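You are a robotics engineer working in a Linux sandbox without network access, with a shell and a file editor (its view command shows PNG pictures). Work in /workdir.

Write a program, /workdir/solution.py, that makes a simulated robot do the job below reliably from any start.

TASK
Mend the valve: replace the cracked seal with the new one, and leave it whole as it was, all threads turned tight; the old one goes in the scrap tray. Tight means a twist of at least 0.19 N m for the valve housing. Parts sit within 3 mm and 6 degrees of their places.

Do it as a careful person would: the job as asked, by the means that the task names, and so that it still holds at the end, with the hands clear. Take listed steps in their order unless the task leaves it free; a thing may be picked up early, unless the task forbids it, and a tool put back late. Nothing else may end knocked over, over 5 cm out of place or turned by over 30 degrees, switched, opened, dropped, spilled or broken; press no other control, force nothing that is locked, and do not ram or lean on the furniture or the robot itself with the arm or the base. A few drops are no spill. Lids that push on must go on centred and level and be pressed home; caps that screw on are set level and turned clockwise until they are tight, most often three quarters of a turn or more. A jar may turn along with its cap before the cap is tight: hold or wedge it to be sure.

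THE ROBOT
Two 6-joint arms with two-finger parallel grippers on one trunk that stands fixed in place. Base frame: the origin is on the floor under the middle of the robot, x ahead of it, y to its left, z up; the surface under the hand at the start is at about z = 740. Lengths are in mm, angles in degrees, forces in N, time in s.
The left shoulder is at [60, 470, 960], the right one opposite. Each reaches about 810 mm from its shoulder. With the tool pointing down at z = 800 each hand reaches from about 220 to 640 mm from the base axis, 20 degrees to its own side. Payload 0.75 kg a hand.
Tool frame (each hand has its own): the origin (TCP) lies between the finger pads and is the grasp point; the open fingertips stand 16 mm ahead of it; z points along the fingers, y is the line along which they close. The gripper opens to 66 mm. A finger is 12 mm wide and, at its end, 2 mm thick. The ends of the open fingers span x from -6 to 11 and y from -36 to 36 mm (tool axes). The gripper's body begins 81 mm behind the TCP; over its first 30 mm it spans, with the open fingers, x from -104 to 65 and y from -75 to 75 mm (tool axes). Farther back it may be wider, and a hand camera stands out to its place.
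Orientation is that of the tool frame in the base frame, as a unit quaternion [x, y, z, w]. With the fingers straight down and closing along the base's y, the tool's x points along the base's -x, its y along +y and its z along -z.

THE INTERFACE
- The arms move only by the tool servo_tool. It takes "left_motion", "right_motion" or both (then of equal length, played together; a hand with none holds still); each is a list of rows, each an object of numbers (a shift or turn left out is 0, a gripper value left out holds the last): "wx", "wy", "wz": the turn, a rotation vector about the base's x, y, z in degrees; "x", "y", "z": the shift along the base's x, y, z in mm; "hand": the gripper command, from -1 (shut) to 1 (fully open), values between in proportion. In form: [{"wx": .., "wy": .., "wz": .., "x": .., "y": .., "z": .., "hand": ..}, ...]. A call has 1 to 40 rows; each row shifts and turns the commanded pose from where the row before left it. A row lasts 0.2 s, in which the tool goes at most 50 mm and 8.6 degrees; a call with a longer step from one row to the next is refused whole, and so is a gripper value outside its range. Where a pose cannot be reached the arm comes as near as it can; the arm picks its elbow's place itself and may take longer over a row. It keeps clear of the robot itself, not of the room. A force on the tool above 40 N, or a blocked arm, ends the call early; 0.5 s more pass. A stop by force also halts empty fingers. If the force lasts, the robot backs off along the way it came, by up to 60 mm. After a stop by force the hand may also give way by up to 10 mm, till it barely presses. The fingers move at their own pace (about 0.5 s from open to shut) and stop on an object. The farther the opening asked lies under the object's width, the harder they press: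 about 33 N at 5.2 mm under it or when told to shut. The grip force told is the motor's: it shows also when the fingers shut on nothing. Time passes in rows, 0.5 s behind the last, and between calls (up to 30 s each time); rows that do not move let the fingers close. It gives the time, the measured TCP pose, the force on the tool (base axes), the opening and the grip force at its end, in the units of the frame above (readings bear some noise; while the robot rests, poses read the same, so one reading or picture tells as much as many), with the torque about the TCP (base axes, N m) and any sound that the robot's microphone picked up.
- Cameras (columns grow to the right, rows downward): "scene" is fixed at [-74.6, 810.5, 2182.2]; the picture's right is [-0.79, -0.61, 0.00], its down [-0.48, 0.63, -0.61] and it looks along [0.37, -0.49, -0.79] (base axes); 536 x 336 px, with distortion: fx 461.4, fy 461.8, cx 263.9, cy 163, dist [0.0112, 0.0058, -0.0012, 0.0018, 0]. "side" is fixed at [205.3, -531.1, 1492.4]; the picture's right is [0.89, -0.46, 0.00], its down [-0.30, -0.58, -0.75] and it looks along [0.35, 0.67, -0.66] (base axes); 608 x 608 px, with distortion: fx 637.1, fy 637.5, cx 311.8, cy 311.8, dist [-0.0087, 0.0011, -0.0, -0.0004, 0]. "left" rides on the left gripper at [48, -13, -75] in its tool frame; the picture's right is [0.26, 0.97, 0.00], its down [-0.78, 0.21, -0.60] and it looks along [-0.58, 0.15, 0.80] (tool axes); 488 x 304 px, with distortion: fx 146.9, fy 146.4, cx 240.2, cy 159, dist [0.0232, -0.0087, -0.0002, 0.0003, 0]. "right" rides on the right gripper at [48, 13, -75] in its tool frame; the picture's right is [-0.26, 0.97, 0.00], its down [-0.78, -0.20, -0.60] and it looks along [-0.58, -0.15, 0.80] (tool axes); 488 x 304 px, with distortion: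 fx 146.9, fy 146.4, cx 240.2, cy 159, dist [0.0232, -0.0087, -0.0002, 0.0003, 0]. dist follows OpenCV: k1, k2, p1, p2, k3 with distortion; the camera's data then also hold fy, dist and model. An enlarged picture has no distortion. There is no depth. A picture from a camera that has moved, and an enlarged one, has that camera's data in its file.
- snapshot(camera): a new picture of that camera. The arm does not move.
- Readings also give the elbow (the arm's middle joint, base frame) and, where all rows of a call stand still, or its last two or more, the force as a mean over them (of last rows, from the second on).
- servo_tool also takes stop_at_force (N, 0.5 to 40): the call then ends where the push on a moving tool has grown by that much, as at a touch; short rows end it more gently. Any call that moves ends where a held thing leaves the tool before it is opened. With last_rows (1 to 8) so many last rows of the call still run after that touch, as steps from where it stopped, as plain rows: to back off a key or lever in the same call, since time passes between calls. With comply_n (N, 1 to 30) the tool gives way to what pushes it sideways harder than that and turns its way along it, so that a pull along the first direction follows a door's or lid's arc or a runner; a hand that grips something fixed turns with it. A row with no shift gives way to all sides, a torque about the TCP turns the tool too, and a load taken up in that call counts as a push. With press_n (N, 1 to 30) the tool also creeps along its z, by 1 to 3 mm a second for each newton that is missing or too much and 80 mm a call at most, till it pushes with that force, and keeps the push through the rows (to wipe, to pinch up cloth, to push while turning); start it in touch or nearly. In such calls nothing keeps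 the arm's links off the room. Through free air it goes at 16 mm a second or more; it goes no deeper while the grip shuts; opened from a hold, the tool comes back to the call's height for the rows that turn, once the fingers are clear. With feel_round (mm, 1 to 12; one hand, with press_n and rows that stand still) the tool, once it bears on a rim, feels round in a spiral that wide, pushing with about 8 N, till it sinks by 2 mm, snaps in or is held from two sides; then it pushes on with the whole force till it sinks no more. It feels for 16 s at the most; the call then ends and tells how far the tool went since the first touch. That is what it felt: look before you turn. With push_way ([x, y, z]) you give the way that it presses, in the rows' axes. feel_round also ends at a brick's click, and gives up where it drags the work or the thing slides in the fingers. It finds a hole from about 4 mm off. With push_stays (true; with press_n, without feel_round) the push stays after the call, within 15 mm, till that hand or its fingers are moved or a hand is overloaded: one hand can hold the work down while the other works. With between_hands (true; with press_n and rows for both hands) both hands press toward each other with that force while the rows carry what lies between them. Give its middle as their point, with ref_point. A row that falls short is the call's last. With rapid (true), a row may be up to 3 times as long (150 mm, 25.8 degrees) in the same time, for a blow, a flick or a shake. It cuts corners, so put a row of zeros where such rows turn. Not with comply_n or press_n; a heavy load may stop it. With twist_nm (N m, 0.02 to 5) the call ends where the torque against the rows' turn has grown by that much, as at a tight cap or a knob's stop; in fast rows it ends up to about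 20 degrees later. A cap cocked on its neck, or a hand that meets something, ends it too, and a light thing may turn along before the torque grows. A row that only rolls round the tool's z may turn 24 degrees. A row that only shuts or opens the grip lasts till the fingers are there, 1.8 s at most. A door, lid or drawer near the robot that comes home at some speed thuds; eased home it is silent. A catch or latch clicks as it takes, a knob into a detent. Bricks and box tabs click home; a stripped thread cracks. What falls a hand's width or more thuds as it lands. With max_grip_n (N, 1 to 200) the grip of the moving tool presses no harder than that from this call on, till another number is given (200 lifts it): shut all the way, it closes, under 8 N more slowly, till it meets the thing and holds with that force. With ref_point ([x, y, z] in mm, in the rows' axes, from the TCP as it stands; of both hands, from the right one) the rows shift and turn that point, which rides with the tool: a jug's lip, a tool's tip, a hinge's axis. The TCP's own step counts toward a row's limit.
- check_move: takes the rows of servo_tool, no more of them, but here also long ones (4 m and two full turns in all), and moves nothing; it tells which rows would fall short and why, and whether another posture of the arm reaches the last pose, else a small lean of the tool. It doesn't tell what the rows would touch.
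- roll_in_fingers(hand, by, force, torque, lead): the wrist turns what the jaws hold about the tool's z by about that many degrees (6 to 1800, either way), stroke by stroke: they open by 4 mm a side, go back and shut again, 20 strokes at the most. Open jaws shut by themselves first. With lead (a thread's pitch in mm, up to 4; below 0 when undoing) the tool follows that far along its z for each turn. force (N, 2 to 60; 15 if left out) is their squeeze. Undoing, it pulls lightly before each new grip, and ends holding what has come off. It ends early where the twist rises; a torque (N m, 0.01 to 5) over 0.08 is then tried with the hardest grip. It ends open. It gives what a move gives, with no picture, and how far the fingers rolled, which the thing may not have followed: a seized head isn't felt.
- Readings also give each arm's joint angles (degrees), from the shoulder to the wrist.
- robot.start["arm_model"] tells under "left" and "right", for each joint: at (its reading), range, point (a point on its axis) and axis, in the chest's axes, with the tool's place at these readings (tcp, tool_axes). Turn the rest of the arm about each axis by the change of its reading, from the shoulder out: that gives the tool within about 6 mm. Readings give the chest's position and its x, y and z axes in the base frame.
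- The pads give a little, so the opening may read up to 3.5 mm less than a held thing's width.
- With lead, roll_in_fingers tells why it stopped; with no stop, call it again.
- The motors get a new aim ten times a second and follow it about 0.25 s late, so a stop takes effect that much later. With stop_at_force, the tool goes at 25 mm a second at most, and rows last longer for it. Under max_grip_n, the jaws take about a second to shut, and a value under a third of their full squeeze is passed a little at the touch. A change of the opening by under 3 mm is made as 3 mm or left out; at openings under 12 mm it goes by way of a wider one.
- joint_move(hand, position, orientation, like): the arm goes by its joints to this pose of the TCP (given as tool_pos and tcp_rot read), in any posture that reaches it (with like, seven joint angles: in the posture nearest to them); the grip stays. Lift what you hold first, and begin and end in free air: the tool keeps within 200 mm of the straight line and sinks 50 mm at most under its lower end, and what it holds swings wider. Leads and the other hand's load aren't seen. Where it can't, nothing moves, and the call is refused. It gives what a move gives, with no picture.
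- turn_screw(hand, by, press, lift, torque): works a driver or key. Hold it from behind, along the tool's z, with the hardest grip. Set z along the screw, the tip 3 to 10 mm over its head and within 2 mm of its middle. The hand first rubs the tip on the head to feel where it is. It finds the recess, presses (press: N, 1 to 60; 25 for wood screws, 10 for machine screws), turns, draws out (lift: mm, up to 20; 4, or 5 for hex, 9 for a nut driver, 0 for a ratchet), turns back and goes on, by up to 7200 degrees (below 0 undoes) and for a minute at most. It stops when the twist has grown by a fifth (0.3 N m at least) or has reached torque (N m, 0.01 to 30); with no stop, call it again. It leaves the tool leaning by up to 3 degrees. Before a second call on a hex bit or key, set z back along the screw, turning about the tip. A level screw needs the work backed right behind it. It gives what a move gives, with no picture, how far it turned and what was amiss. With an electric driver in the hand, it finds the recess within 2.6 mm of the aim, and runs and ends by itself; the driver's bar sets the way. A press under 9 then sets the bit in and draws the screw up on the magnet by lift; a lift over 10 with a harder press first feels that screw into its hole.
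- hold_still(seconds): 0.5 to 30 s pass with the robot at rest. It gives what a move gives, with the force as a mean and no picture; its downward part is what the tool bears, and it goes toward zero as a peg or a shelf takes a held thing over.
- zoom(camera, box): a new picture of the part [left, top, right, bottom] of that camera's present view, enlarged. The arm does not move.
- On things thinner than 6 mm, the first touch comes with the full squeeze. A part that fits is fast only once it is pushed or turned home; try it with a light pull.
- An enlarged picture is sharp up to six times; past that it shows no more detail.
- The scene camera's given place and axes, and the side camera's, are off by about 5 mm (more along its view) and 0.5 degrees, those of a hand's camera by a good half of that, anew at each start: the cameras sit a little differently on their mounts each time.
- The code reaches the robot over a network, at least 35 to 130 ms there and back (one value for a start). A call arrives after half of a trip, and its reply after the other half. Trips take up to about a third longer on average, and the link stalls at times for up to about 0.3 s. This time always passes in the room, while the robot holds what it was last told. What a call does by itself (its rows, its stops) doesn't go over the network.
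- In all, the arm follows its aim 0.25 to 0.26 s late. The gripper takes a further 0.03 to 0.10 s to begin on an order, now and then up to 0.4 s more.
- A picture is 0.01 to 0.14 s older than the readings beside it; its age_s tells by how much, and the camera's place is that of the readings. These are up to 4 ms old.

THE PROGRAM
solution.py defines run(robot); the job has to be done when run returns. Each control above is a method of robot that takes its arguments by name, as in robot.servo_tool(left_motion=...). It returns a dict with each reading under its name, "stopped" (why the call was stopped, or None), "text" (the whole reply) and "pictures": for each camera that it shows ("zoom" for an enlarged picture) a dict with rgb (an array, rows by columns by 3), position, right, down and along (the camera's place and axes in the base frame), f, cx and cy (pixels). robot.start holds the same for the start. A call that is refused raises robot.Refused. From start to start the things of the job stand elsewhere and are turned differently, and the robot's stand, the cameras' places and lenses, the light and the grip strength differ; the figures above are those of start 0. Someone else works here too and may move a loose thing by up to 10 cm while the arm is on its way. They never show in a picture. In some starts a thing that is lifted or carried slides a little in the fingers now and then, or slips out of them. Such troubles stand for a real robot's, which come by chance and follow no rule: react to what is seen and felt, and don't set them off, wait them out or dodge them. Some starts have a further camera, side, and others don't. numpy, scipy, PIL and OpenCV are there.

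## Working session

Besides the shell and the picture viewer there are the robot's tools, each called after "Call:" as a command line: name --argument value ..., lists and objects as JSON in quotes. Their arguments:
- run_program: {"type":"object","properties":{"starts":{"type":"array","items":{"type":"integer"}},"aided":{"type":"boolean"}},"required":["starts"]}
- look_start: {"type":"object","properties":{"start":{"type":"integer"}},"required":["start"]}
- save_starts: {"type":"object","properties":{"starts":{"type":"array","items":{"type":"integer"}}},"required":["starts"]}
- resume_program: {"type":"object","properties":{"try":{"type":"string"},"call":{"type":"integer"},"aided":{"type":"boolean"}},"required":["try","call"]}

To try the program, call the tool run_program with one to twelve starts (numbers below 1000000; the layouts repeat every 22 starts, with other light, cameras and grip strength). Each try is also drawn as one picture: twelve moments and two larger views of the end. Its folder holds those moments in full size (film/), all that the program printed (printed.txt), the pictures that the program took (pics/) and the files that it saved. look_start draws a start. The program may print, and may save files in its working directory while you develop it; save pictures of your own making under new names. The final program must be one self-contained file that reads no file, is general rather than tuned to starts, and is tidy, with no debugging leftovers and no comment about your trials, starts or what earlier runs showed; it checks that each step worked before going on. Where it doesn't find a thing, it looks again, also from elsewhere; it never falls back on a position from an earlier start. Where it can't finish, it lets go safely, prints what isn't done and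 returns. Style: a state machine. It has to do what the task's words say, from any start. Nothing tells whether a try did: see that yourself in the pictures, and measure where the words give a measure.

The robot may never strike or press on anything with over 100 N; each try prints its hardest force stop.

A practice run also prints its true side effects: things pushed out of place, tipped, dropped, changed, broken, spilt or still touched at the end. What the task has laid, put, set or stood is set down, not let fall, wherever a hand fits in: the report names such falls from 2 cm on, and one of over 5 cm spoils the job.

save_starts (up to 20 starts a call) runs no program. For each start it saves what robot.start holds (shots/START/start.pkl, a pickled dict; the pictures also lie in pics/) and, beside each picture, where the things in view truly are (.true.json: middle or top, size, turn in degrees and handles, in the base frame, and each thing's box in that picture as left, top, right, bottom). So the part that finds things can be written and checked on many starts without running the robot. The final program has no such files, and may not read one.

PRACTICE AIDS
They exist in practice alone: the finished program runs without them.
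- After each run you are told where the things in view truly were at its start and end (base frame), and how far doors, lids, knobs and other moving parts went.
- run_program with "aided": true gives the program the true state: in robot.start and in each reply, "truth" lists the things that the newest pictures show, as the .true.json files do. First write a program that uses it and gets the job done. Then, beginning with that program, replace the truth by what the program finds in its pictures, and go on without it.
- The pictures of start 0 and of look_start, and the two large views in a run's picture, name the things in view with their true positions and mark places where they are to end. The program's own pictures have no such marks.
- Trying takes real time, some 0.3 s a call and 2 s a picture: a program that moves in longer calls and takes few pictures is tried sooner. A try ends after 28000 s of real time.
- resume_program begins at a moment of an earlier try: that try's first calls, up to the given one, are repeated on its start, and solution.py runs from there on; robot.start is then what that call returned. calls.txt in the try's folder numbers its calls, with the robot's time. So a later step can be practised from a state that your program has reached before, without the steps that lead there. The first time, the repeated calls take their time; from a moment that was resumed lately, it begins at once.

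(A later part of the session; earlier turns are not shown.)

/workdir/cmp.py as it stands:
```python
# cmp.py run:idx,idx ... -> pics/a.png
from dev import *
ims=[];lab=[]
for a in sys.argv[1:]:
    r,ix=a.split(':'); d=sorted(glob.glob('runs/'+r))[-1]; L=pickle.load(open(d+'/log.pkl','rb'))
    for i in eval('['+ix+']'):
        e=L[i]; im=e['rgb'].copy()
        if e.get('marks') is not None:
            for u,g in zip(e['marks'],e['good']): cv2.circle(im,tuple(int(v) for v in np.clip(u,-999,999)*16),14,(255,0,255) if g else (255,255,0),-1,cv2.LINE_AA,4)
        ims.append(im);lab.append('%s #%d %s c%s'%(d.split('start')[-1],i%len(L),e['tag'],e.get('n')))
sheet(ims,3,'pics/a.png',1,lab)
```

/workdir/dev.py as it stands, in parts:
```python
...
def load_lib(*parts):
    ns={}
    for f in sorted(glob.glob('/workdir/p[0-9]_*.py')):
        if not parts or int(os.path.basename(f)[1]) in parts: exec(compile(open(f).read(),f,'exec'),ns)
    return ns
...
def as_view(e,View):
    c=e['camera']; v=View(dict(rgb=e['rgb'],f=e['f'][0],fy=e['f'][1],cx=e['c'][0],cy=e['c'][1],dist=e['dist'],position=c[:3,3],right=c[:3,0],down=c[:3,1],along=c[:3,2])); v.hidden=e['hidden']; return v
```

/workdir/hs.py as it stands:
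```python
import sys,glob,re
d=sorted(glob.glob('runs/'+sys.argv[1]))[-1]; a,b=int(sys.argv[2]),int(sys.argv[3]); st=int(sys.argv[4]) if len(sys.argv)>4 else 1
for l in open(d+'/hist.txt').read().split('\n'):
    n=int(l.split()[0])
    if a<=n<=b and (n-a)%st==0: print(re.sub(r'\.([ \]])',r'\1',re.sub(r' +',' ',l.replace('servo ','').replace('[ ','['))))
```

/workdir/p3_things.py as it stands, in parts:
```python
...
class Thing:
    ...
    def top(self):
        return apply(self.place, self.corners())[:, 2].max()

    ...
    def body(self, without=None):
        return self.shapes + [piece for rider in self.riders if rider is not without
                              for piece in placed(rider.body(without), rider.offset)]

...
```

Call:
run_program --starts '[52,53,54,55,56,57,58,59,60,61,62,63]' --aided true

```text
start 52: the program ran to its end; ended at 1099 s after 553 calls; force stops 0; side effects: none; picture: runs/086_start52/film.png
truly, at the start (base frame, mm): valve piston middle [570.0, 310.0, 822.0], turned -90.0 degrees; new seal middle [420.0, 139.0, 762.0], turned -113.0 degrees; valve housing middle [570.0, 310.0, 804.0], turned -90.0 degrees; housing lid middle [570.0, 310.0, 845.0], turned -90.0 degrees; overflow funnel middle [570.0, 310.0, 884.0], turned -90.0 degrees; cracked seal middle [570.0, 310.0, 789.0], turned -90.0 degrees; scrap top [570.0, -180.0, 744.0], turned -90.0 degrees; seal stand middle [420.0, 139.0, 753.0], turned -113.0 degrees; scrap tray middle [570.0, -180.0, 752.0], turned -90.0 degrees
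truly, at the end (base frame, mm): valve piston middle [570.0, 309.0, 822.0], turned -93.0 degrees; new seal middle [569.0, 310.0, 789.0], turned -88.0 degrees; backing collar middle [569.0, 310.0, 799.0], turned -114.0 degrees; valve housing middle [570.0, 310.0, 804.0], turned -90.0 degrees; housing lid middle [570.0, 310.0, 845.0], turned -113.0 degrees; overflow funnel middle [570.0, 309.0, 884.0], turned -89.0 degrees; cracked seal middle [571.0, -181.0, 746.0], turned 135.0 degrees; scrap top [570.0, -180.0, 744.0], turned -90.0 degrees; scrap tray middle [570.0, -180.0, 752.0], turned -90.0 degrees; seal stand middle [420.0, 140.0, 753.0], turned -113.0 degrees
== leave call 551 t 1092.7
END ok

start 53: the program ran to its end; ended at 1164 s after 569 calls; force stops 0; side effects: none; picture: runs/086_start53/film.png
truly, at the start (base frame, mm): valve piston middle [520.0, 360.0, 822.0], turned -90.0 degrees; new seal middle [436.0, 167.0, 762.0], turned -58.0 degrees; valve housing middle [520.0, 360.0, 804.0], turned -90.0 degrees; housing lid middle [520.0, 360.0, 845.0], turned -90.0 degrees; overflow funnel middle [520.0, 360.0, 884.0], turned -90.0 degrees; scrap top [520.0, -130.0, 744.0], turned -90.0 degrees; seal stand middle [436.0, 167.0, 753.0], turned -58.0 degrees
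truly, at the end (base frame, mm): valve piston middle [520.0, 360.0, 822.0], turned -91.0 degrees; new seal middle [519.0, 360.0, 789.0], turned -33.0 degrees; valve housing middle [520.0, 360.0, 804.0], turned -90.0 degrees; housing lid middle [520.0, 360.0, 845.0], turned -113.0 degrees; overflow funnel middle [520.0, 360.0, 884.0], turned -86.0 degrees; cracked seal middle [521.0, -129.0, 746.0], turned 135.0 degrees; scrap top [520.0, -130.0, 744.0], turned -90.0 degrees; scrap tray middle [520.0, -130.0, 752.0], turned -90.0 degrees; seal stand middle [435.0, 167.0, 753.0], turned -58.0 degrees
== leave call 567 t 1156.8
END ok

start 54: the program ran to its end; ended at 1105 s after 558 calls; force stops 0; side effects: none; picture: runs/086_start54/film.png
truly, at the start (base frame, mm): valve piston middle [470.0, 310.0, 822.0], turned -90.0 degrees; new seal middle [451.0, -19.0, 762.0], turned -58.0 degrees; backing collar middle [470.0, 310.0, 799.0], turned -90.0 degrees; valve housing middle [470.0, 310.0, 804.0], turned -90.0 degrees; housing lid middle [470.0, 310.0, 845.0], turned -90.0 degrees; overflow funnel middle [470.0, 310.0, 884.0], turned -90.0 degrees; cracked seal middle [470.0, 310.0, 789.0], turned -90.0 degrees; scrap top [470.0, -180.0, 744.0], turned -90.0 degrees; seal stand middle [451.0, -19.0, 753.0], turned -58.0 degrees; scrap tray middle [470.0, -180.0, 752.0], turned -90.0 degrees
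truly, at the end (base frame, mm): valve piston middle [470.0, 310.0, 822.0], turned -95.0 degrees; new seal middle [470.0, 309.0, 789.0], turned -47.0 degrees; backing collar middle [470.0, 309.0, 799.0], turned -105.0 degrees; valve housing middle [470.0, 310.0, 804.0], turned -90.0 degrees; housing lid middle [470.0, 310.0, 845.0], turned -113.0 degrees; overflow funnel middle [470.0, 310.0, 884.0], turned -95.0 degrees; cracked seal middle [471.0, -180.0, 746.0], turned 134.0 degrees; scrap top [470.0, -180.0, 744.0], turned -90.0 degrees; scrap tray middle [470.0, -180.0, 752.0], turned -90.0 degrees; seal stand middle [451.0, -19.0, 753.0], turned -58.0 degrees
TROUBLE thread_collar call 249 the collar is not where it was ['put_on_tube', 'fetch', 'pick']
== leave call 556 t 1099.4
END ok

start 55: the program ran to its end; ended at 858 s after 416 calls; force stops 1, the hardest at 40 N; side effects: fv piston is still touched; picture: runs/086_start55/film.png
truly, at the start (base frame, mm): valve piston middle [520.0, 310.0, 822.0], turned -90.0 degrees; new seal middle [523.0, 87.0, 762.0], turned -66.0 degrees; valve housing middle [520.0, 310.0, 804.0], turned -90.0 degrees; housing lid middle [520.0, 310.0, 845.0], turned -90.0 degrees; overflow funnel middle [520.0, 310.0, 884.0], turned -90.0 degrees; scrap top [520.0, -180.0, 744.0], turned -90.0 degrees; scrap tray middle [520.0, -180.0, 752.0], turned -90.0 degrees
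truly, at the end (base frame, mm): valve piston middle [383.0, -263.0, 959.0], turned 63.0 degrees; new seal middle [365.0, -277.0, 966.0], turned -31.0 degrees; backing collar middle [381.0, -265.0, 959.0], turned 106.0 degrees; valve float middle [505.0, -44.0, 752.0], turned 116.0 degrees; valve housing middle [520.0, 310.0, 804.0], turned -90.0 degrees; housing lid middle [350.0, 601.0, 749.0], turned -67.0 degrees; overflow funnel middle [432.0, 565.0, 759.0], turned -54.0 degrees; cracked seal middle [356.0, -10.0, 742.0], turned -163.0 degrees; scrap top [520.0, -180.0, 744.0], turned -90.0 degrees; scrap tray middle [520.0, -180.0, 752.0], turned -90.0 degrees
TROUBLE thread_float call 356 the piston is not in the hand as it should be ['let_go_on', 'check_level', 'measure']
TROUBLE thread_float call 363 the float does not show on the piston ['put_on_tube', 'check_level']
TROUBLE find_lost call 369 the piston is not in the hand as it should be ['find_on', 'measure']
TROUBLE find_lost call 375 the piston is not in the hand as it should be ['find_on', 'measure']
TROUBLE find_lost call 381 the piston is not in the hand as it should be ['find_on', 'measure']
TROUBLE find_lost call 387 the piston is not in the hand as it should be ['find_on', 'measure']
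TROUBLE find_lost call 393 the piston is not in the hand as it should be ['find_on', 'measure']
TROUBLE find_lost call 399 the piston is not in the hand as it should be ['find_on', 'measure']
TROUBLE find_lost call 405 the piston is not in the hand as it should be ['find_on', 'measure']
== give_up
END Trouble('the piston is not in the hand as it should be')

start 56: the program ran to its end; ended at 1212 s after 610 calls; force stops 0; side effects: none; picture: runs/086_start56/film.png
truly, at the start (base frame, mm): valve piston middle [520.0, 260.0, 822.0], turned -90.0 degrees; new seal middle [519.0, -58.0, 762.0], turned -79.0 degrees; backing collar middle [520.0, 260.0, 799.0], turned -90.0 degrees; valve housing middle [520.0, 260.0, 804.0], turned -90.0 degrees; housing lid middle [520.0, 260.0, 845.0], turned -90.0 degrees; overflow funnel middle [520.0, 260.0, 884.0], turned -90.0 degrees; cracked seal middle [520.0, 260.0, 789.0], turned -90.0 degrees; seal stand middle [519.0, -58.0, 753.0], turned -79.0 degrees; scrap tray middle [520.0, -230.0, 752.0], turned -90.0 degrees
truly, at the end (base frame, mm): valve piston middle [520.0, 260.0, 822.0], turned -90.0 degrees; new seal middle [520.0, 259.0, 789.0], turned -95.0 degrees; backing collar middle [520.0, 259.0, 799.0], turned -113.0 degrees; valve housing middle [520.0, 260.0, 804.0], turned -90.0 degrees; housing lid middle [520.0, 260.0, 845.0], turned -121.0 degrees; overflow funnel middle [520.0, 260.0, 884.0], turned -91.0 degrees; cracked seal middle [519.0, -231.0, 746.0], turned 140.0 degrees; scrap top [520.0, -230.0, 744.0], turned -90.0 degrees; scrap tray middle [520.0, -230.0, 752.0], turned -90.0 degrees; seal stand middle [519.0, -57.0, 753.0], turned -79.0 degrees
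== leave call 608 t 1205.7
END ok

start 57: the program ran to its end; ended at 1119 s after 561 calls; force stops 0; side effects: none; picture: runs/086_start57/film.png
truly, at the start (base frame, mm): valve piston middle [470.0, 310.0, 822.0], turned -90.0 degrees; new seal middle [475.0, 83.0, 762.0], turned -67.0 degrees; valve housing middle [470.0, 310.0, 804.0], turned -90.0 degrees; housing lid middle [470.0, 310.0, 845.0], turned -90.0 degrees; overflow funnel middle [470.0, 310.0, 884.0], turned -90.0 degrees; cracked seal middle [470.0, 310.0, 789.0], turned -90.0 degrees; scrap top [470.0, -180.0, 744.0], turned -90.0 degrees; scrap tray middle [470.0, -180.0, 752.0], turned -90.0 degrees
truly, at the end (base frame, mm): valve piston middle [470.0, 310.0, 822.0], turned -104.0 degrees; new seal middle [469.0, 310.0, 789.0], turned -38.0 degrees; valve housing middle [470.0, 310.0, 804.0], turned -90.0 degrees; housing lid middle [470.0, 310.0, 845.0], turned -116.0 degrees; overflow funnel middle [470.0, 310.0, 884.0], turned -95.0 degrees; cracked seal middle [471.0, -180.0, 746.0], turned 135.0 degrees; scrap top [470.0, -180.0, 744.0], turned -90.0 degrees; scrap tray middle [470.0, -180.0, 752.0], turned -90.0 degrees; seal stand middle [475.0, 83.0, 753.0], turned -67.0 degrees
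== leave call 559 t 1112.5
END ok

start 58: the program ran to its end; ended at 1059 s after 557 calls; force stops 0; side effects: none; picture: runs/086_start58/film.png
truly, at the start (base frame, mm): valve piston middle [520.0, 260.0, 822.0], turned -90.0 degrees; new seal middle [463.0, 38.0, 762.0], turned -53.0 degrees; valve housing middle [520.0, 260.0, 804.0], turned -90.0 degrees; housing lid middle [520.0, 260.0, 845.0], turned -90.0 degrees; overflow funnel middle [520.0, 260.0, 884.0], turned -90.0 degrees; scrap top [520.0, -230.0, 744.0], turned -90.0 degrees; seal stand middle [463.0, 38.0, 753.0], turned -53.0 degrees; scrap tray middle [520.0, -230.0, 752.0], turned -90.0 degrees; leaflet middle [727.0, 217.0, 873.0], turned -78.0 degrees
truly, at the end (base frame, mm): valve piston middle [520.0, 259.0, 822.0], turned -106.0 degrees; new seal middle [520.0, 259.0, 789.0], turned -39.0 degrees; valve housing middle [520.0, 260.0, 804.0], turned -90.0 degrees; housing lid middle [520.0, 260.0, 845.0], turned -112.0 degrees; overflow funnel middle [520.0, 259.0, 884.0], turned -95.0 degrees; cracked seal middle [522.0, -229.0, 746.0], turned 135.0 degrees; scrap top [520.0, -230.0, 744.0], turned -90.0 degrees; scrap tray middle [520.0, -230.0, 752.0], turned -90.0 degrees; seal stand middle [463.0, 38.0, 753.0], turned -53.0 degrees
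== leave call 555 t 1053.5
END ok

start 59: the program ran to its end; ended at 1445 s after 742 calls; force stops 0; side effects: none; picture: runs/086_start59/film.png
truly, at the start (base frame, mm): valve piston middle [570.0, 310.0, 822.0], turned -90.0 degrees; new seal middle [603.0, 35.0, 762.0], turned -88.0 degrees; valve housing middle [570.0, 310.0, 804.0], turned -90.0 degrees; housing lid middle [570.0, 310.0, 845.0], turned -90.0 degrees; overflow funnel middle [570.0, 310.0, 884.0], turned -90.0 degrees; scrap top [570.0, -180.0, 744.0], turned -90.0 degrees; seal stand middle [603.0, 35.0, 753.0], turned -88.0 degrees
truly, at the end (base frame, mm): valve piston middle [570.0, 310.0, 822.0], turned -95.0 degrees; new seal middle [570.0, 311.0, 789.0], turned -110.0 degrees; valve housing middle [570.0, 310.0, 804.0], turned -90.0 degrees; housing lid middle [570.0, 310.0, 845.0], turned -113.0 degrees; overflow funnel middle [347.0, 549.0, 754.0], turned 19.0 degrees; cracked seal middle [313.0, 0.0, 742.0], turned -168.0 degrees; scrap top [570.0, -180.0, 744.0], turned -90.0 degrees; scrap tray middle [570.0, -180.0, 752.0], turned -90.0 degrees
TROUBLE fit_funnel call 494 the funnel is not where it was ['put_on_tube', 'fetch', 'pick']
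TROUBLE find_lost call 524 the funnel is not found []
TROUBLE find_lost call 554 the funnel is not found []
TROUBLE find_lost call 584 the funnel is not found []
TROUBLE find_lost call 614 the funnel is not found []
TROUBLE find_lost call 644 the funnel is not found []
TROUBLE find_lost call 674 the funnel is not found []
TROUBLE find_lost call 704 the funnel is not found []
TROUBLE find_lost call 734 the funnel is not found []
== give_up
END Trouble('the funnel is not found')

start 60: the program ran to its end; ended at 1118 s after 596 calls; force stops 0; side effects: none; picture: runs/086_start60/film.png
truly, at the start (base frame, mm): valve piston middle [520.0, 210.0, 822.0], turned -90.0 degrees; new seal middle [498.0, -105.0, 762.0], turned -60.0 degrees; valve housing middle [520.0, 210.0, 804.0], turned -90.0 degrees; housing lid middle [520.0, 210.0, 845.0], turned -90.0 degrees; overflow funnel middle [520.0, 210.0, 884.0], turned -90.0 degrees; scrap top [520.0, -280.0, 744.0], turned -90.0 degrees; seal stand middle [498.0, -105.0, 753.0], turned -60.0 degrees
truly, at the end (base frame, mm): valve piston middle [520.0, 210.0, 822.0], turned -81.0 degrees; new seal middle [519.0, 210.0, 789.0], turned -84.0 degrees; valve housing middle [520.0, 210.0, 804.0], turned -90.0 degrees; housing lid middle [520.0, 210.0, 845.0], turned -105.0 degrees; overflow funnel middle [520.0, 210.0, 884.0], turned -93.0 degrees; cracked seal middle [521.0, -279.0, 746.0], turned 148.0 degrees; scrap top [520.0, -280.0, 744.0], turned -90.0 degrees; scrap tray middle [520.0, -280.0, 752.0], turned -90.0 degrees; seal stand middle [498.0, -105.0, 753.0], turned -60.0 degrees
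== leave call 594 t 1112.3
END ok

start 61: the program ran to its end; ended at 1092 s after 563 calls; force stops 0; side effects: none; picture: runs/086_start61/film.png
truly, at the start (base frame, mm): valve piston middle [520.0, 310.0, 822.0], turned -90.0 degrees; new seal middle [543.0, -11.0, 762.0], turned -106.0 degrees; valve housing middle [520.0, 310.0, 804.0], turned -90.0 degrees; housing lid middle [520.0, 310.0, 845.0], turned -90.0 degrees; overflow funnel middle [520.0, 310.0, 884.0], turned -90.0 degrees; cracked seal middle [520.0, 310.0, 789.0], turned -90.0 degrees; scrap top [520.0, -180.0, 744.0], turned -90.0 degrees; scrap tray middle [520.0, -180.0, 752.0], turned -90.0 degrees
truly, at the end (base frame, mm): valve piston middle [520.0, 310.0, 822.0], turned -98.0 degrees; new seal middle [520.0, 310.0, 789.0], turned -116.0 degrees; valve housing middle [520.0, 310.0, 804.0], turned -90.0 degrees; housing lid middle [520.0, 310.0, 845.0], turned -114.0 degrees; overflow funnel middle [520.0, 310.0, 884.0], turned -91.0 degrees; cracked seal middle [519.0, -179.0, 746.0], turned 135.0 degrees; scrap top [520.0, -180.0, 744.0], turned -90.0 degrees; scrap tray middle [520.0, -180.0, 752.0], turned -90.0 degrees; seal stand middle [543.0, -10.0, 753.0], turned -106.0 degrees
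== leave call 561 t 1085.7
END ok

start 62: the program ran to its end; ended at 1096 s after 562 calls; force stops 0; side effects: none; picture: runs/086_start62/film.png
truly, at the start (base frame, mm): valve piston middle [520.0, 310.0, 822.0], turned -90.0 degrees; new seal middle [491.0, 124.0, 762.0], turned -97.0 degrees; backing collar middle [520.0, 310.0, 799.0], turned -90.0 degrees; valve housing middle [520.0, 310.0, 804.0], turned -90.0 degrees; housing lid middle [520.0, 310.0, 845.0], turned -90.0 degrees; overflow funnel middle [520.0, 310.0, 884.0], turned -90.0 degrees; cracked seal middle [520.0, 310.0, 789.0], turned -90.0 degrees; scrap top [520.0, -180.0, 744.0], turned -90.0 degrees; seal stand middle [491.0, 124.0, 753.0], turned -97.0 degrees; scrap tray middle [520.0, -180.0, 752.0], turned -90.0 degrees
truly, at the end (base frame, mm): valve piston middle [520.0, 310.0, 822.0], turned -95.0 degrees; new seal middle [520.0, 310.0, 789.0], turned -79.0 degrees; backing collar middle [519.0, 309.0, 799.0], turned -116.0 degrees; valve housing middle [520.0, 310.0, 804.0], turned -90.0 degrees; housing lid middle [520.0, 310.0, 845.0], turned -113.0 degrees; overflow funnel middle [519.0, 310.0, 884.0], turned -90.0 degrees; cracked seal middle [522.0, -181.0, 746.0], turned 135.0 degrees; scrap top [520.0, -180.0, 744.0], turned -90.0 degrees; scrap tray middle [520.0, -180.0, 752.0], turned -90.0 degrees; seal stand middle [492.0, 124.0, 753.0], turned -97.0 degrees
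== leave call 560 t 1089.5
END ok

start 63: the program ran to its end; ended at 1223 s after 607 calls; force stops 0; side effects: none; picture: runs/086_start63/film.png
truly, at the start (base frame, mm): valve piston middle [470.0, 260.0, 822.0], turned -90.0 degrees; new seal middle [485.0, 89.0, 762.0], turned -115.0 degrees; backing collar middle [470.0, 260.0, 799.0], turned -90.0 degrees; valve housing middle [470.0, 260.0, 804.0], turned -90.0 degrees; housing lid middle [470.0, 260.0, 845.0], turned -90.0 degrees; overflow funnel middle [470.0, 260.0, 884.0], turned -90.0 degrees; scrap top [470.0, -230.0, 744.0], turned -90.0 degrees; seal stand middle [485.0, 89.0, 753.0], turned -115.0 degrees; scrap tray middle [470.0, -230.0, 752.0], turned -90.0 degrees; leaflet middle [681.0, 222.0, 873.0], turned -78.0 degrees
truly, at the end (base frame, mm): valve piston middle [470.0, 260.0, 822.0], turned -83.0 degrees; new seal middle [470.0, 260.0, 789.0], turned -100.0 degrees; valve housing middle [470.0, 260.0, 804.0], turned -90.0 degrees; housing lid middle [470.0, 260.0, 845.0], turned -112.0 degrees; overflow funnel middle [470.0, 260.0, 884.0], turned -95.0 degrees; cracked seal middle [470.0, -231.0, 746.0], turned 147.0 degrees; scrap top [470.0, -230.0, 744.0], turned -90.0 degrees; scrap tray middle [470.0, -230.0, 752.0], turned -90.0 degrees
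TROUBLE hand_over call 69 the piston is not in the hand as it should be ['measure']
TROUBLE hand_over call 75 the piston is not in the hand as it should be ['measure']
TROUBLE hand_over call 81 the piston is not in the hand as it should be ['measure']
TROUBLE hand_over call 87 the piston is not in the hand as it should be ['measure']
TROUBLE hand_over call 93 the piston is not in the hand as it should be ['measure']
== leave call 605 t 1216.9
END ok
```

```bash
cd /workdir; sed -n '/== thread_collar/,/== find_lost/p' runs/086_start55/full.txt | cut -c1-170; python3 hs.py 086_start55 335 357 | cut -c1-130; tail -8 runs/086_start55/full.txt | cut -c1-150
```

```text
== thread_collar call 264 t 575.7
   #40 l collar 0.91 n221 [ 0.2  0.1 -0.3 -0.   0.3] err [-4.3  7.5 -0.3] tilt 0.3/0
   #41 l collar 0.90 n288 [-0.2  0.   0.2 -0.1  0.1] err [-4.3  7.5  0.2] tilt 0.2/0
   close collar at [ 0.  -0.4  6.1] -> [ 0.  -0.8  6.4] w 32.7 F [-2.   0.4 -3.7] [-2.5 -1.  -1. ]
   #42 l collar 0.79 n260 [-1.5 -0.4  1.2 -0.2  0.4] err [-19.5   6.3   0.8] tilt 1.1/1
   #43 l piston 0.74 n168 [ 2.5 -0.2  1.2  0.  -0. ] err [-16.   8.   1.] tilt 1.6/1
   shove 33 calls, short 0.1 F [ 2.  -3.   2.1] work moved [16.3 -8.  -7.6]
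   #44 l piston 0.59 n191 [-2.5  1.1  2.5  1.1  2.3] err [-17.5   7.3   6.3] tilt 2.4/2
   #45 l piston 0.64 n169 [-2.6  0.7  2.6 -0.2  2.3] err [-17.6   8.1   6.4] tilt 1.7/2
   gauge collar True 24.6 err [-18.1   8.3   0. ] tilt 1.7/2
== thread_float call 320 t 660.6
   #46 l float 0.66 n157 [ 0.3 -0.  -0.3 -0.4 -0.2] err [ 3.8  5.8 -0.3] tilt 0.4/0
   #47 l float 0.67 n215 [-0.1 -0.5  0.3 -0.6 -0. ] err [3.5 5.6 0.3] tilt 0.6/0
   close float at [ 0.1 -0.2  7.3] -> [0.2 0.3 7.6] w 46.4 F [-0.5 -1.7 -2. ] [-0.6 -0.5  0.8]
   #48 l float 0.76 n249 [-0.6  0.3  0.6  0.1  0.1] err [-17.3   4.8   1.4] tilt 1.8/2
   #49 l piston 0.69 n193 [ 3.6 -2.3 -4.6 -1.  -1.2] err [-14.3   6.1   2.2] tilt 0.3/1
   ! call 338 servo_tool  stopped in row 16 (left hand): the force on the tool changed by as much as was asked; the  
   shove 14 calls, short 6.2 F [-7.5  5.5 -3.6] work moved [ 0.7  0.3 -4.8]
   #50 l piston 0.37 n144 [-4.2  2.4 -1.6  1.   2.5] err [-17.    6.4   0.5] tilt 5.0/6
   #51 l piston 0.41 n141 [-4.3  2.6  2.3  0.8  2.3] err [-17.2   6.8   4.5] tilt 4.9/6
TROUBLE thread_float call 356 the piston is not in the hand as it should be ['let_go_on', 'check_level', 'measure']
== recover call 356 t 740.1
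== thread_float call 359 t 750.3
   #52 l piston 0.39 n154 [-4.   2.4  2.2  0.6  2.3] err [-17.    6.7   4.5] tilt 4.7/6
   #53 l piston 0.43 n147 [-4.1  2.4  2.   0.7  2.2] err [-17.1   6.6   4.3] tilt 4.7/6
   gauge float False 973.3 err [-19.1   8.4   0.3] tilt 4.7/21
TROUBLE thread_float call 363 the float does not show on the piston ['put_on_tube', 'check_level']
== recover call 363 t 751.9
== find_lost call 366 t 763.0
335 t715.2 [387.2 110.9 302.7] F[3 -5 2] w46.4 | [383.2 111.1 172.4] F[0 0 -1] w30.0
336 t716.8 [387.4 110.7 300.5] F[8 -9 5] w46.4 | [383.2 111.1 172.4] F[-0 1 -1] w30.0
337 t718.1 [386.5 111 300.4] F[-6 6 -6] w46.4 | [383 111.1 172.8] F[0 -0 -1] w30.0
338 t722.8 [387.2 110.4 263 ] F[-8 8 -7] w46.2 | [383.4 108 149.1] F[-1 -1 0] w30.0
339 t723.7 [391.2 110.4 263.9] F[-14 10 -3] w46.2 | [383.9 107.7 149.1] F[0 -0 -2] w30.0
340 t724.7 [392.8 110.1 262.5] F[-13 10 -1] w46.2 | [384.6 107.4 148.2] F[-0 -1 -2] w30.0
341 t725.6 [394.1 110.4 262.8] F[11 -12 13] w46.2 | [385.4 107.1 148.1] F[-2 -4 -2] w30.0
342 t726.6 [395 111.1 260.8] F[-13 9 5] w46.2 | [385.5 107 146.5] F[-2 -7 -5] w30.0
343 t727.5 [395.8 111.3 260.4] F[ 8 -10 8] w46.2 | [385.8 107 146 ] F[-2 -5 -7] w30.0
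344 t728.5 [395.8 111.6 260.5] F[11 -12 13] w45.9 | [385.7 107.1 146 ] F[-2 -6 -4] w30.0
345 t729.5 [394.8 112.5 260.6] F[11 -12 14] w45.9 | [385.3 107.7 146.1] F[-5 -9 -4] w30.0
346 t730.5 [394.5 113.7 260.5] F[11 -10 16] w45.9 | [384.8 108.1 146.1] F[-5 -10 -6] w30.0
347 t731.5 [394.7 114 258.8] F[9 -7 24] w45.9 | [384.8 108.1 145.2] F[-6 -12 -9] w30.0
348 t732.4 [394.6 114.1 257.8] F[-2 4 20] w45.9 | [384.7 108.1 144.5] F[-6 -11 -8] w30.0
349 t733.4 [395 114.4 257.7] F[4 -3 22] w45.9 | [384.7 108.1 144.3] F[-5 -10 -10] w30.0
350 t734.3 [394.4 114.7 258.2] F[4 -2 13] w45.9 | [384.6 108.2 144.1] F[-4 -8 -8] w30.0
351 t735.3 [394.3 114.8 257.8] F[-5 6 15] w45.9 | [384.6 108.3 144 ] F[-5 -7 -11] w30.0
352 t736.2 [393.9 114.8 258.8] F[-8 6 -4] w45.9 | [384.2 108.5 144.4] F[5 6 -2] w30.0
353 t737.6 [394.2 114.8 259.2] F[-8 7 -4] w65.9 | [383.8 108.1 145.8] F[2 3 -2] w30.0
354 t740.1 [394.9 114.6 302.5] F[10 -9 6] w65.9 | [383.8 108 146.1] F[1 2 -2] w30.0
357 t747.6 [394.4 114.9 302.4] F[6 -4 2] w65.9 | [383.9 108.1 146.9] F[1 2 -1] w30.0
    if self.find_on(work, thing):
       ~~~~~~~~~~~~^^^^^^^^^^^^^
  File "solution.py", line 1692, in find_on
    hand.measure(piston)
    ~~~~~~~~~~~~^^^^^^^^
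  File "solution.py", line 1039, in measure
    raise Trouble(f"the {thing.name} is not in the hand as it should be")
<run_path>.Trouble: the piston is not in the hand as it should be
```

```bash
cd /workdir && python3 cmp.py '086_start55:45,48,49,50,53,54' && sed -n '/== find_lost/,$p' runs/086_start55/full.txt | grep -v "^ *File\|^    [a-z~]" | tail -12 | cut -c1-170; grep -n "!" runs/086_start55/full.txt | cut -c1-150
```

```text
TROUBLE find_lost call 405 the piston is not in the hand as it should be ['find_on', 'measure']
== give_up
   #68 l piston 0.34 n102 [ 0.9 -0.5  1.3 -3.1 -2.6] err [-18.9   9.6   5.6] tilt 4.3/3
   #69 l piston 0.39 n100 [ 1.  -0.6  0.9 -3.  -2.5] err [-18.8   9.4   5.2] tilt 4.2/3
while letting go: the piston is not in the hand as it should be
   ! call 416 servo_tool ['heard: thud']  
not done: seal home, lid home, funnel home, housing tight, old seal scrapped
Traceback (most recent call last):
<run_path>.Trouble: the piston is not in the hand as it should be
14:   ! call 35 servo_tool ['heard: pop']  
23:   ! call 67 servo_tool ['heard: pop']  
61:   ! call 199 servo_tool  stopped in row 2 (left hand): the force on the tool passed its limit at 40 N (the readings 
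91:   ! call 338 servo_tool  stopped in row 16 (left hand): the force on the tool changed by as much as was asked; the  
141:   ! call 416 servo_tool ['heard: thud']  
```

View /workdir/pics/a.png

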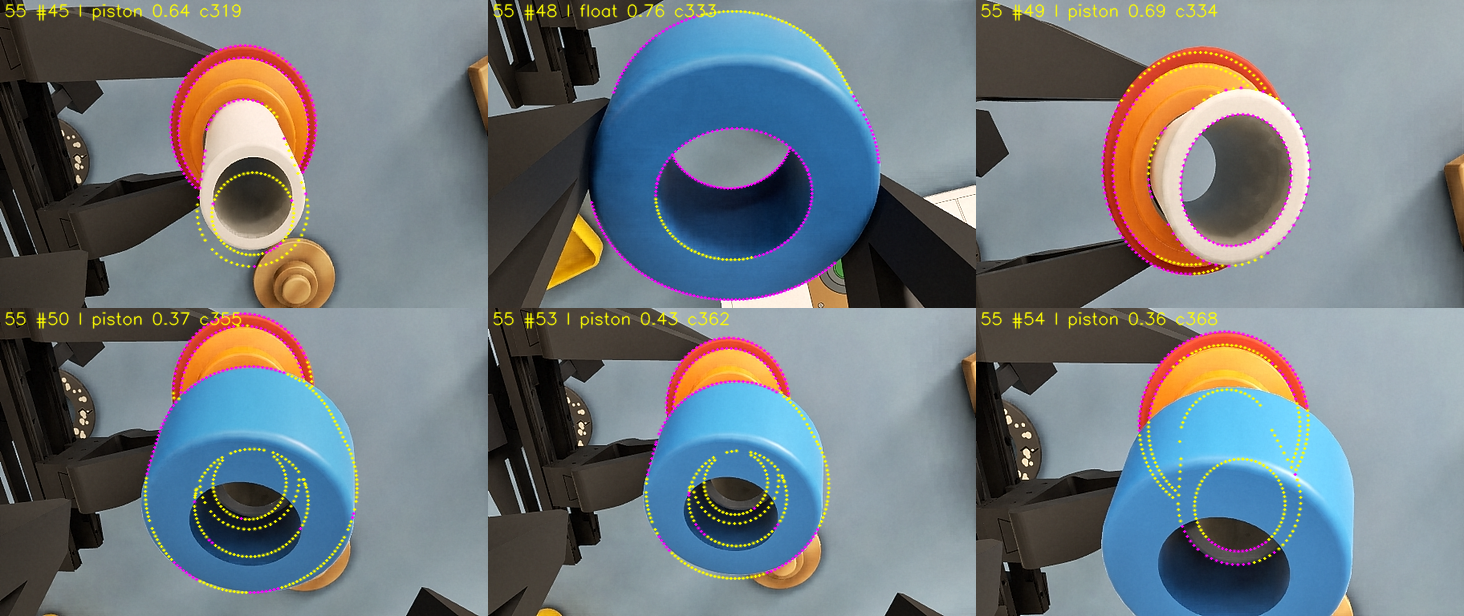

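```bash
cd /workdir && sed -n '/== lift_stack/,/== strip/p' runs/086_start63/full.txt | cut -c1-150; echo; grep -n "funnel" runs/086_start59/full.txt | head -16 | cut -c1-150; sed -n '/== pull_funnel/,/== lift_stack/p' runs/086_start59/full.txt | grep -v "#" | cut -c1-150; grep "!" runs/086_start59/full.txt | cut -c1-120; python3 cmp.py '086_start63:13,14,22,23,24' '086_start59:11'
```

```text
== lift_stack call 45 t 134.1
   #12 l valve 0.87 n296 [ 0.1 -0.1 -0.   0.4 -0.3] err [-2.7 -3.7 -0.1] tilt 0.4/0
   close piston at [ 0.3  0.7 88.7] -> [ 0.5  1.1 88.9] w 22.9 F [ 9.4 -4.1 -0.2] [-4.6  2.2  0.5]
   ! call 59 servo_tool ['heard: pop']  
   shove 8 calls, short -2.4 F [-7.5  4.5 -3.7] work moved [0. 0. 0.]
   shove 5 calls, short -2.0 F [-8.9  5.  -5.6] work moved [0. 0. 0.]
== hand_over call 66 t 171.2
   #13 l piston 0.34 n95 [-4.8 -0.3  1.6 -1.   2.8] err [-1.5 -6.5  0.3] tilt 3.1/2
   #14 l piston 0.41 n90 [-1.1  2.3  0.7  0.6 -0.1] err [-1.5 -5.4 -0.5] tilt 0.7/2
TROUBLE hand_over call 69 the piston is not in the hand as it should be ['measure']
== recover call 69 t 175.7
== hand_over call 72 t 189.8
   #15 l piston 0.35 n94 [-3.1 -0.5  0.8 -0.9  2.2] err [-0.8 -6.6 -0.3] tilt 2.3/2
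   #16 l piston 0.39 n87 [-4.4 -0.9  1.6 -1.3  2.5] err [-1.8 -6.7  0.5] tilt 2.8/2
TROUBLE hand_over call 75 the piston is not in the hand as it should be ['measure']
== recover call 75 t 191.4
== hand_over call 78 t 207.1
   #17 l piston 0.37 n101 [-4.6  0.1  1.5 -0.9  2.7] err [-2.  -6.7  0.8] tilt 2.8/2
   #18 l piston 0.40 n87 [-1.4  3.1 -0.2  0.7 -0.2] err [-1.5 -5.2 -0.8] tilt 0.8/2
TROUBLE hand_over call 81 the piston is not in the hand as it should be ['measure']
== recover call 81 t 208.7
== hand_over call 84 t 221.9
   #19 l piston 0.35 n95 [-4.2  0.   1.6 -0.9  2.6] err [-2.3 -6.4  0.3] tilt 2.8/2
   #20 l piston 0.41 n90 [-0.9  2.6  0.5  0.7 -0.3] err [-1.6 -5.3 -0.7] tilt 0.8/2
TROUBLE hand_over call 87 the piston is not in the hand as it should be ['measure']
== recover call 87 t 223.5
== hand_over call 90 t 237.3
   #21 l piston 0.35 n93 [-3.  -0.1  1.  -0.7  2. ] err [-1.  -6.6 -0.2] tilt 2.1/1
   #22 l piston 0.39 n88 [-4.  -0.4  2.1 -1.1  2.4] err [-1.7 -6.6  0.8] tilt 2.6/1
TROUBLE hand_over call 93 the piston is not in the hand as it should be ['measure']
== recover call 93 t 238.9
== hand_over call 96 t 254.6
   #23 l piston 0.34 n92 [-3.1  0.2  0.7 -0.7  2.1] err [-0.9 -6.2  0. ] tilt 2.0/1
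   #24 l piston 0.42 n91 [-1.   3.1  0.1  0.9 -0.3] err [-1.  -4.7 -0.5] tilt 1.0/1
   #25 r piston 0.98 n90 [11.8 -3.1  2.3  0.1  0.1] err [10.7 -7.7  1.8] tilt 1.0/1
   #26 r piston 0.93 n154 [-0.4 -1.3 -0.8 -0.2  0.1] err [-1.  -6.7 -1. ] tilt 0.8/1
   #27 r piston 0.86 n171 [-0.1 -0.5 -0.1 -0.1  0.1] err [-0.7 -6.3 -0.5] tilt 0.7/1
   close piston at [3.1 4.4 5.8] -> [2.9 4.2 5.8] w 30.3 F [-0.5 -1.2  0.7] [ 0.6 -0.9  0.4]
== strip call 111 t 291.9

11:== pull_funnel call 26 t 100.3
13:   close funnel at [ 0.7  0.1 22.7] -> [ 1.1  0.  23. ] w 33.6 F [-5.9  0.8 -2.3] [-5.5  0.8  1. ]
16:   #9 l funnel 0.79 n165 [-0.4  1.4  3.4  2.2 -0.1] err [10.2  2.   1.3] tilt 2.3/2
18:   #10 l funnel 0.81 n182 [-0.5  0.1  0.2  0.1 -0.1] err [ 7.4 -1.4 -1.3] tilt 0.1/1
19:   #11 l funnel 0.79 n222 [-0.1  0.2 -1.  -0.7  0.6] err [ 7.  -0.7 -1. ] tilt 0.9/0
117:== fit_funnel call 491 t 989.1
118:   #62 l funnel 0.00 n0 [ 0.  0.  0.  0. -0.] err [77.3 43.6  4. ] tilt 0.0/76
119:TROUBLE fit_funnel call 494 the funnel is not where it was ['put_on_tube', 'fetch', 'pick']
122:   #63 l funnel 0.12 n8 [-68.4 -43.5  -2.2   0.8  -1.4] err [ 5.4 -0.   2.8] tilt 1.6/77
123:   #64 l funnel 0.11 n15 [-74.  -51.5  -4.5  -3.5   5.7] err [ 2.5 -7.4  0.4] tilt 6.6/77
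124:   #65 l funnel 0.13 n18 [-68.6 -56.9   9.2   3.7   3.2] err [  6.3 -14.8  14.2] tilt 4.8/77
125:   #66 l funnel 0.08 n5 [-71.2 -39.6  -0.8   1.7  -1.4] err [2.5 3.6 4.2] tilt 2.2/77
126:   #67 l funnel 0.24 n32 [-71.1 -59.1   2.2   0.8  -2.1] err [  2.5 -15.6   7.2] tilt 2.2/77
127:   #68 r funnel 0.26 n27 [-47.3 -82.6   4.5   5.6   0.3] err [ 26.5 -40.7   9.4] tilt 5.5/77
128:TROUBLE find_lost call 524 the funnel is not found []
131:   #69 l funnel 0.12 n8 [-68.  -43.6  -0.6   0.9  -1.5] err [ 5.8 -0.1  4.4] tilt 1.7/77
== pull_funnel call 26 t 100.3
   close funnel at [ 0.7  0.1 22.7] -> [ 1.1  0.  23. ] w 33.6 F [-5.9  0.8 -2.3] [-5.5  0.8  1. ]
   ! call 37 servo_tool ['heard: pop']  
   gauge lid True 96.5 err [11.7  1.7  0.5] tilt 0.0/0
== park call 40 t 126.7
== lift_stack call 49 t 147.9
   ! call 37 servo_tool ['heard: pop']  
   ! call 66 servo_tool ['heard: pop']  
   ! call 488 servo_tool ['heard: snap']  
```

View /workdir/pics/a.png

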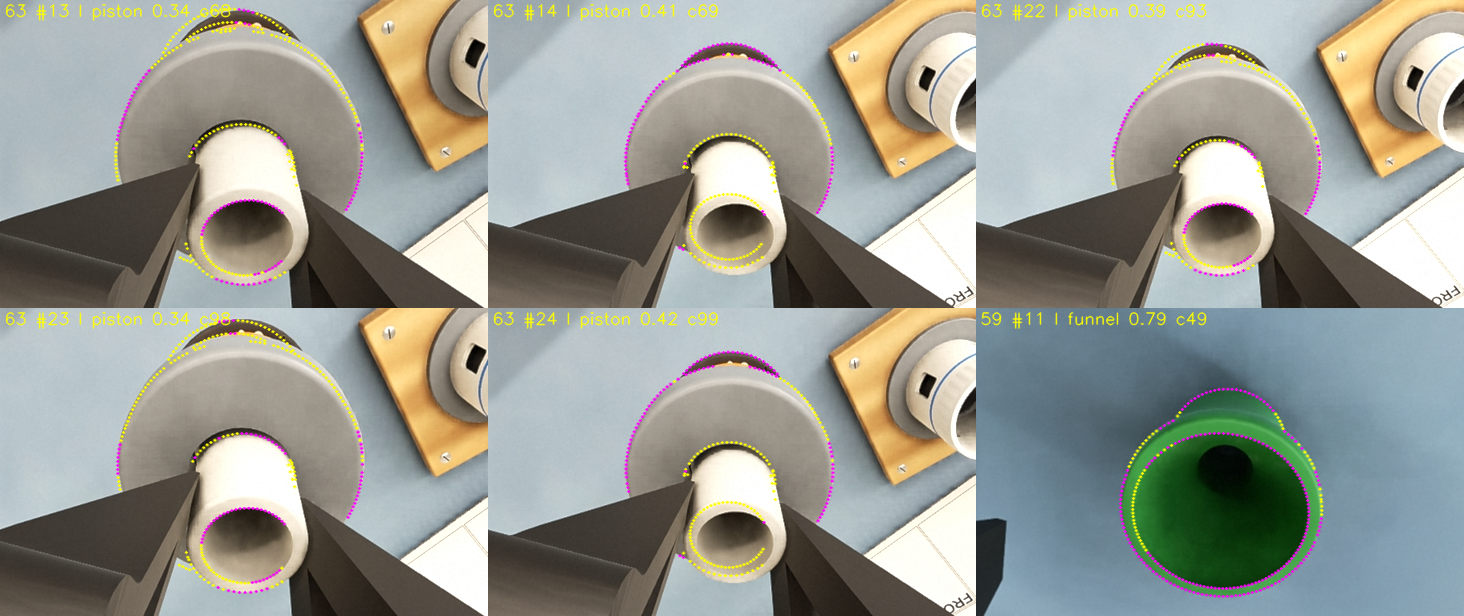

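```bash
cd /workdir && cat > an32.py <<'E'
import re,glob,sys,numpy as np
np.set_printoptions(precision=2,suppress=True,linewidth=220)
R={}
for f in sorted(sum([glob.glob('runs/%s_*/full.txt'%r) for r in sys.argv[1:]],[])):
    st=None
    for l in open(f):
        if l.startswith('=='): st=l.split()[1]; k=0
        m=re.match(r'\s+#(\d+) l piston ([\d.]+) n(\d+) \[(.*?)\] err \[(.*?)\] tilt ([\d.]+)/(\d+)',l)
        if m:
            R.setdefault((st,min(k,2)),[]).append((float(m[2]),float(m[5].split()[2]),f.split('/')[1][:3]+'_'+f.split('/')[1].split('start')[1]+'#'+m[1])); k+=1
for k,v in R.items():
    a=np.array([x[:2] for x in v])
    print(k,len(v),'share',np.percentile(a[:,0],[0,10,50,90]),'z',np.percentile(a[:,1],[0,10,50,90,100]),[(x[2],x[0],x[1]) for x in v if abs(x[1])>3.5][:6])
E
python3 an32.py 082 085 086; python3 - <<'E'
import pickle
s=pickle.load(open('/workdir/shots/0/start.pkl','rb')); print(s['arm_model']['left']['range'])
E
grep -h "gauge collar" runs/08[256]_*/full.txt | awk '{printf "%s ",$4}'
```

```text
('hand_over', 0) 41 share [0.34 0.35 0.56 0.68] z [-2.7 -0.9 -0.1  0.7  2.5] []
('hand_over', 1) 29 share [0.39 0.41 0.54 0.62] z [-1.3  -0.54  0.    0.9   2.5 ] []
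('strip', 0) 183 share [0.62 0.73 0.85 0.92] z [-1.5 -0.9 -0.1  0.4  1.9] []
('strip', 1) 35 share [0.76 0.8  0.87 0.95] z [-1.2  -0.6   0.    0.62  1.1 ] []
('start_seal', 0) 36 share [0.7  0.78 0.85 0.93] z [-0.8  -0.5   0.    0.45  0.7 ] []
('thread_collar', 0) 36 share [0.58 0.67 0.7  0.91] z [-3.3 -1.9 -0.9  0.6  1.7] []
('thread_collar', 1) 36 share [0.44 0.72 0.88 0.92] z [-1.3  -0.8   0.    0.65  8.6 ] [('082_33#44', 0.44, 8.6), ('086_55#44', 0.59, 6.3)]
('thread_float', 0) 37 share [0.39 0.76 0.9  0.97] z [-1.1  -0.8  -0.2   0.38  4.5 ] [('086_55#52', 0.39, 4.5)]
('thread_float', 1) 37 share [0.37 0.63 0.77 0.83] z [-1.   -0.74 -0.1   0.44  4.3 ] [('086_55#53', 0.43, 4.3)]
('thread_float', 2) 2 share [0.41 0.43 0.53 0.63] z [-0.2   0.27  2.15  4.03  4.5 ] [('086_55#51', 0.41, 4.5)]
('take_stack', 0) 35 share [0.62 0.7  0.78 0.85] z [-1.  -0.7 -0.1  0.7  0.9] []
('lower_stack', 0) 35 share [0.52 0.59 0.68 0.78] z [-2.2  -0.26  0.7   1.18  1.5 ] []
('lower_stack', 1) 5 share [0.53 0.54 0.6  0.63] z [0.2  0.36 0.9  1.06 1.1 ] []
('thread_collar', 2) 3 share [0.64 0.65 0.67 0.76] z [0.   0.08 0.4  5.2  6.4 ] [('086_55#45', 0.64, 6.4)]
('find_lost', 0) 11 share [0.13 0.32 0.33 0.65] z [-0.2 -0.1  4.   4.8  6.1] [('086_55#54', 0.36, 3.9), ('086_55#56', 0.34, 4.8), ('086_55#58', 0.32, 4.5), ('086_55#60', 0.33, 4.1), ('086_55#62', 0.32, 4.0), ('086_55#64', 0.32, 4.3)]
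('find_lost', 1) 9 share [0.36 0.37 0.39 0.61] z [0.1  0.1  4.7  5.58 5.9 ] [('086_55#55', 0.39, 3.7), ('086_55#57', 0.39, 5.9), ('086_55#59', 0.37, 4.8), ('086_55#61', 0.38, 4.9), ('086_55#65', 0.37, 5.5), ('086_55#67', 0.36, 4.7)]
('give_up', 0) 1 share [0.34 0.34 0.34 0.34] z [5.6 5.6 5.6 5.6 5.6] [('086_55#68', 0.34, 5.6)]
('give_up', 1) 1 share [0.39 0.39 0.39 0.39] z [5.2 5.2 5.2 5.2 5.2] [('086_55#69', 0.39, 5.2)]
[[-175.0, 175.0], [-104.0, 70.0], [0.0, 0.0], [2.0, 178.0], [-175.0, 175.0], [-105.0, 126.0], [-175.0, 175.0]]
24.4 23.8 23.6 22.2 22.9 23.4 21.7 25.7 30.6 24.7 24.5 24.8 22.3 22.0 21.7 22.5 24.1 22.4 24.6 24.3 23.0 23.5 22.0 24.3 23.4 22.5 23.8 24.6 23.2 22.4 23.0 23.6 23.6 23.1 22.1 25.3 
```

```bash
cd /workdir && cat > an33.py <<'E'
from dev import *
import re,io
n=load_lib()
class Dummy: pass
def cp(path):
    u=pickle.Unpickler(open(path,'rb')); u.persistent_load=lambda k: Dummy() if k=='robot' else n[k]
    return u.load()[0][0]
inv,placed,Fit,best_fit=n['inv'],n['placed'],n['Fit'],n['best_fit']
rows={}
for d in sorted(glob.glob('runs/086_*'))+['runs/082_start33']+sorted(glob.glob('runs/085_*'))[:6]:
    L=pickle.load(open(d+'/log.pkl','rb')); lines=open(d+'/full.txt').read().split('\n')
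    heads=[(i,l.split()) for i,l in enumerate(lines) if l.startswith('==') and 'call' in l]
    for (i,h),(i2,h2) in zip(heads,heads[1:]):
        if h[1] not in('thread_collar','thread_float','strip') or any(l.startswith('TROUBLE') for l in lines[i:i2]) or not any('gauge' in l for l in lines[i:i2]): continue
        m=[re.match(r'\s+#(\d+) l piston ([\d.]+) n(\d+) \[(.*?)\] err \[(.*?)\]',l) for l in lines[i:i2]]; m=[x for x in m if x][-1]
        e=L[int(m[1])]; j=cp(d+'/cp%s.pkl'%h2[3]); v=as_view(e,n['View']); p=j.piston
        g=inv(v.camera)@e['guess']
        others=placed([pc for r in p.riders for pc in placed(r.body(),r.offset)],g)+placed(placed(n['fingers'](n['FINGER_ENDS'],30),j.right.place),inv(v.camera))
        out=[]
        for shift,tip in ((3,4),(6,2)):
            f=best_fit(v,p.shapes,g,[shift]*3+[tip,tip,.01],others)
            dd=n['gap'](v.camera@f.T,v.camera@e['T']); top=(v.camera@n['along'](f.T,106)-v.camera@n['along'](e['T'],106))[:3,3]
            out.append('%.2f n%3d ez%5.1f top%4.1f tilt%4.1f'%(f.share,f.count,float(m[5].split()[2])+dd[2],np.linalg.norm(top[:2]),np.linalg.norm(dd[3:5])))
        print(d[-10:],h[1][-6:],m[2],'ez%5s |'%m[5].split()[2],' | '.join(out))
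E
python3 an33.py | sort -k2,2 -s
```

```text
Traceback (most recent call last):
  File "/workdir/an33.py", line 16, in <module>
    e=L[int(m[1])]; j=cp(d+'/cp%s.pkl'%h2[3]); v=as_view(e,n['View']); p=j.piston
                      ~~^^^^^^^^^^^^^^^^^^^^^
  File "/workdir/an33.py", line 7, in cp
    return u.load()[0][0]
           ~~~~~~^^
AttributeError: Can't get attribute 'Refused' on <module '__main__' from '/workdir/an33.py'>
```

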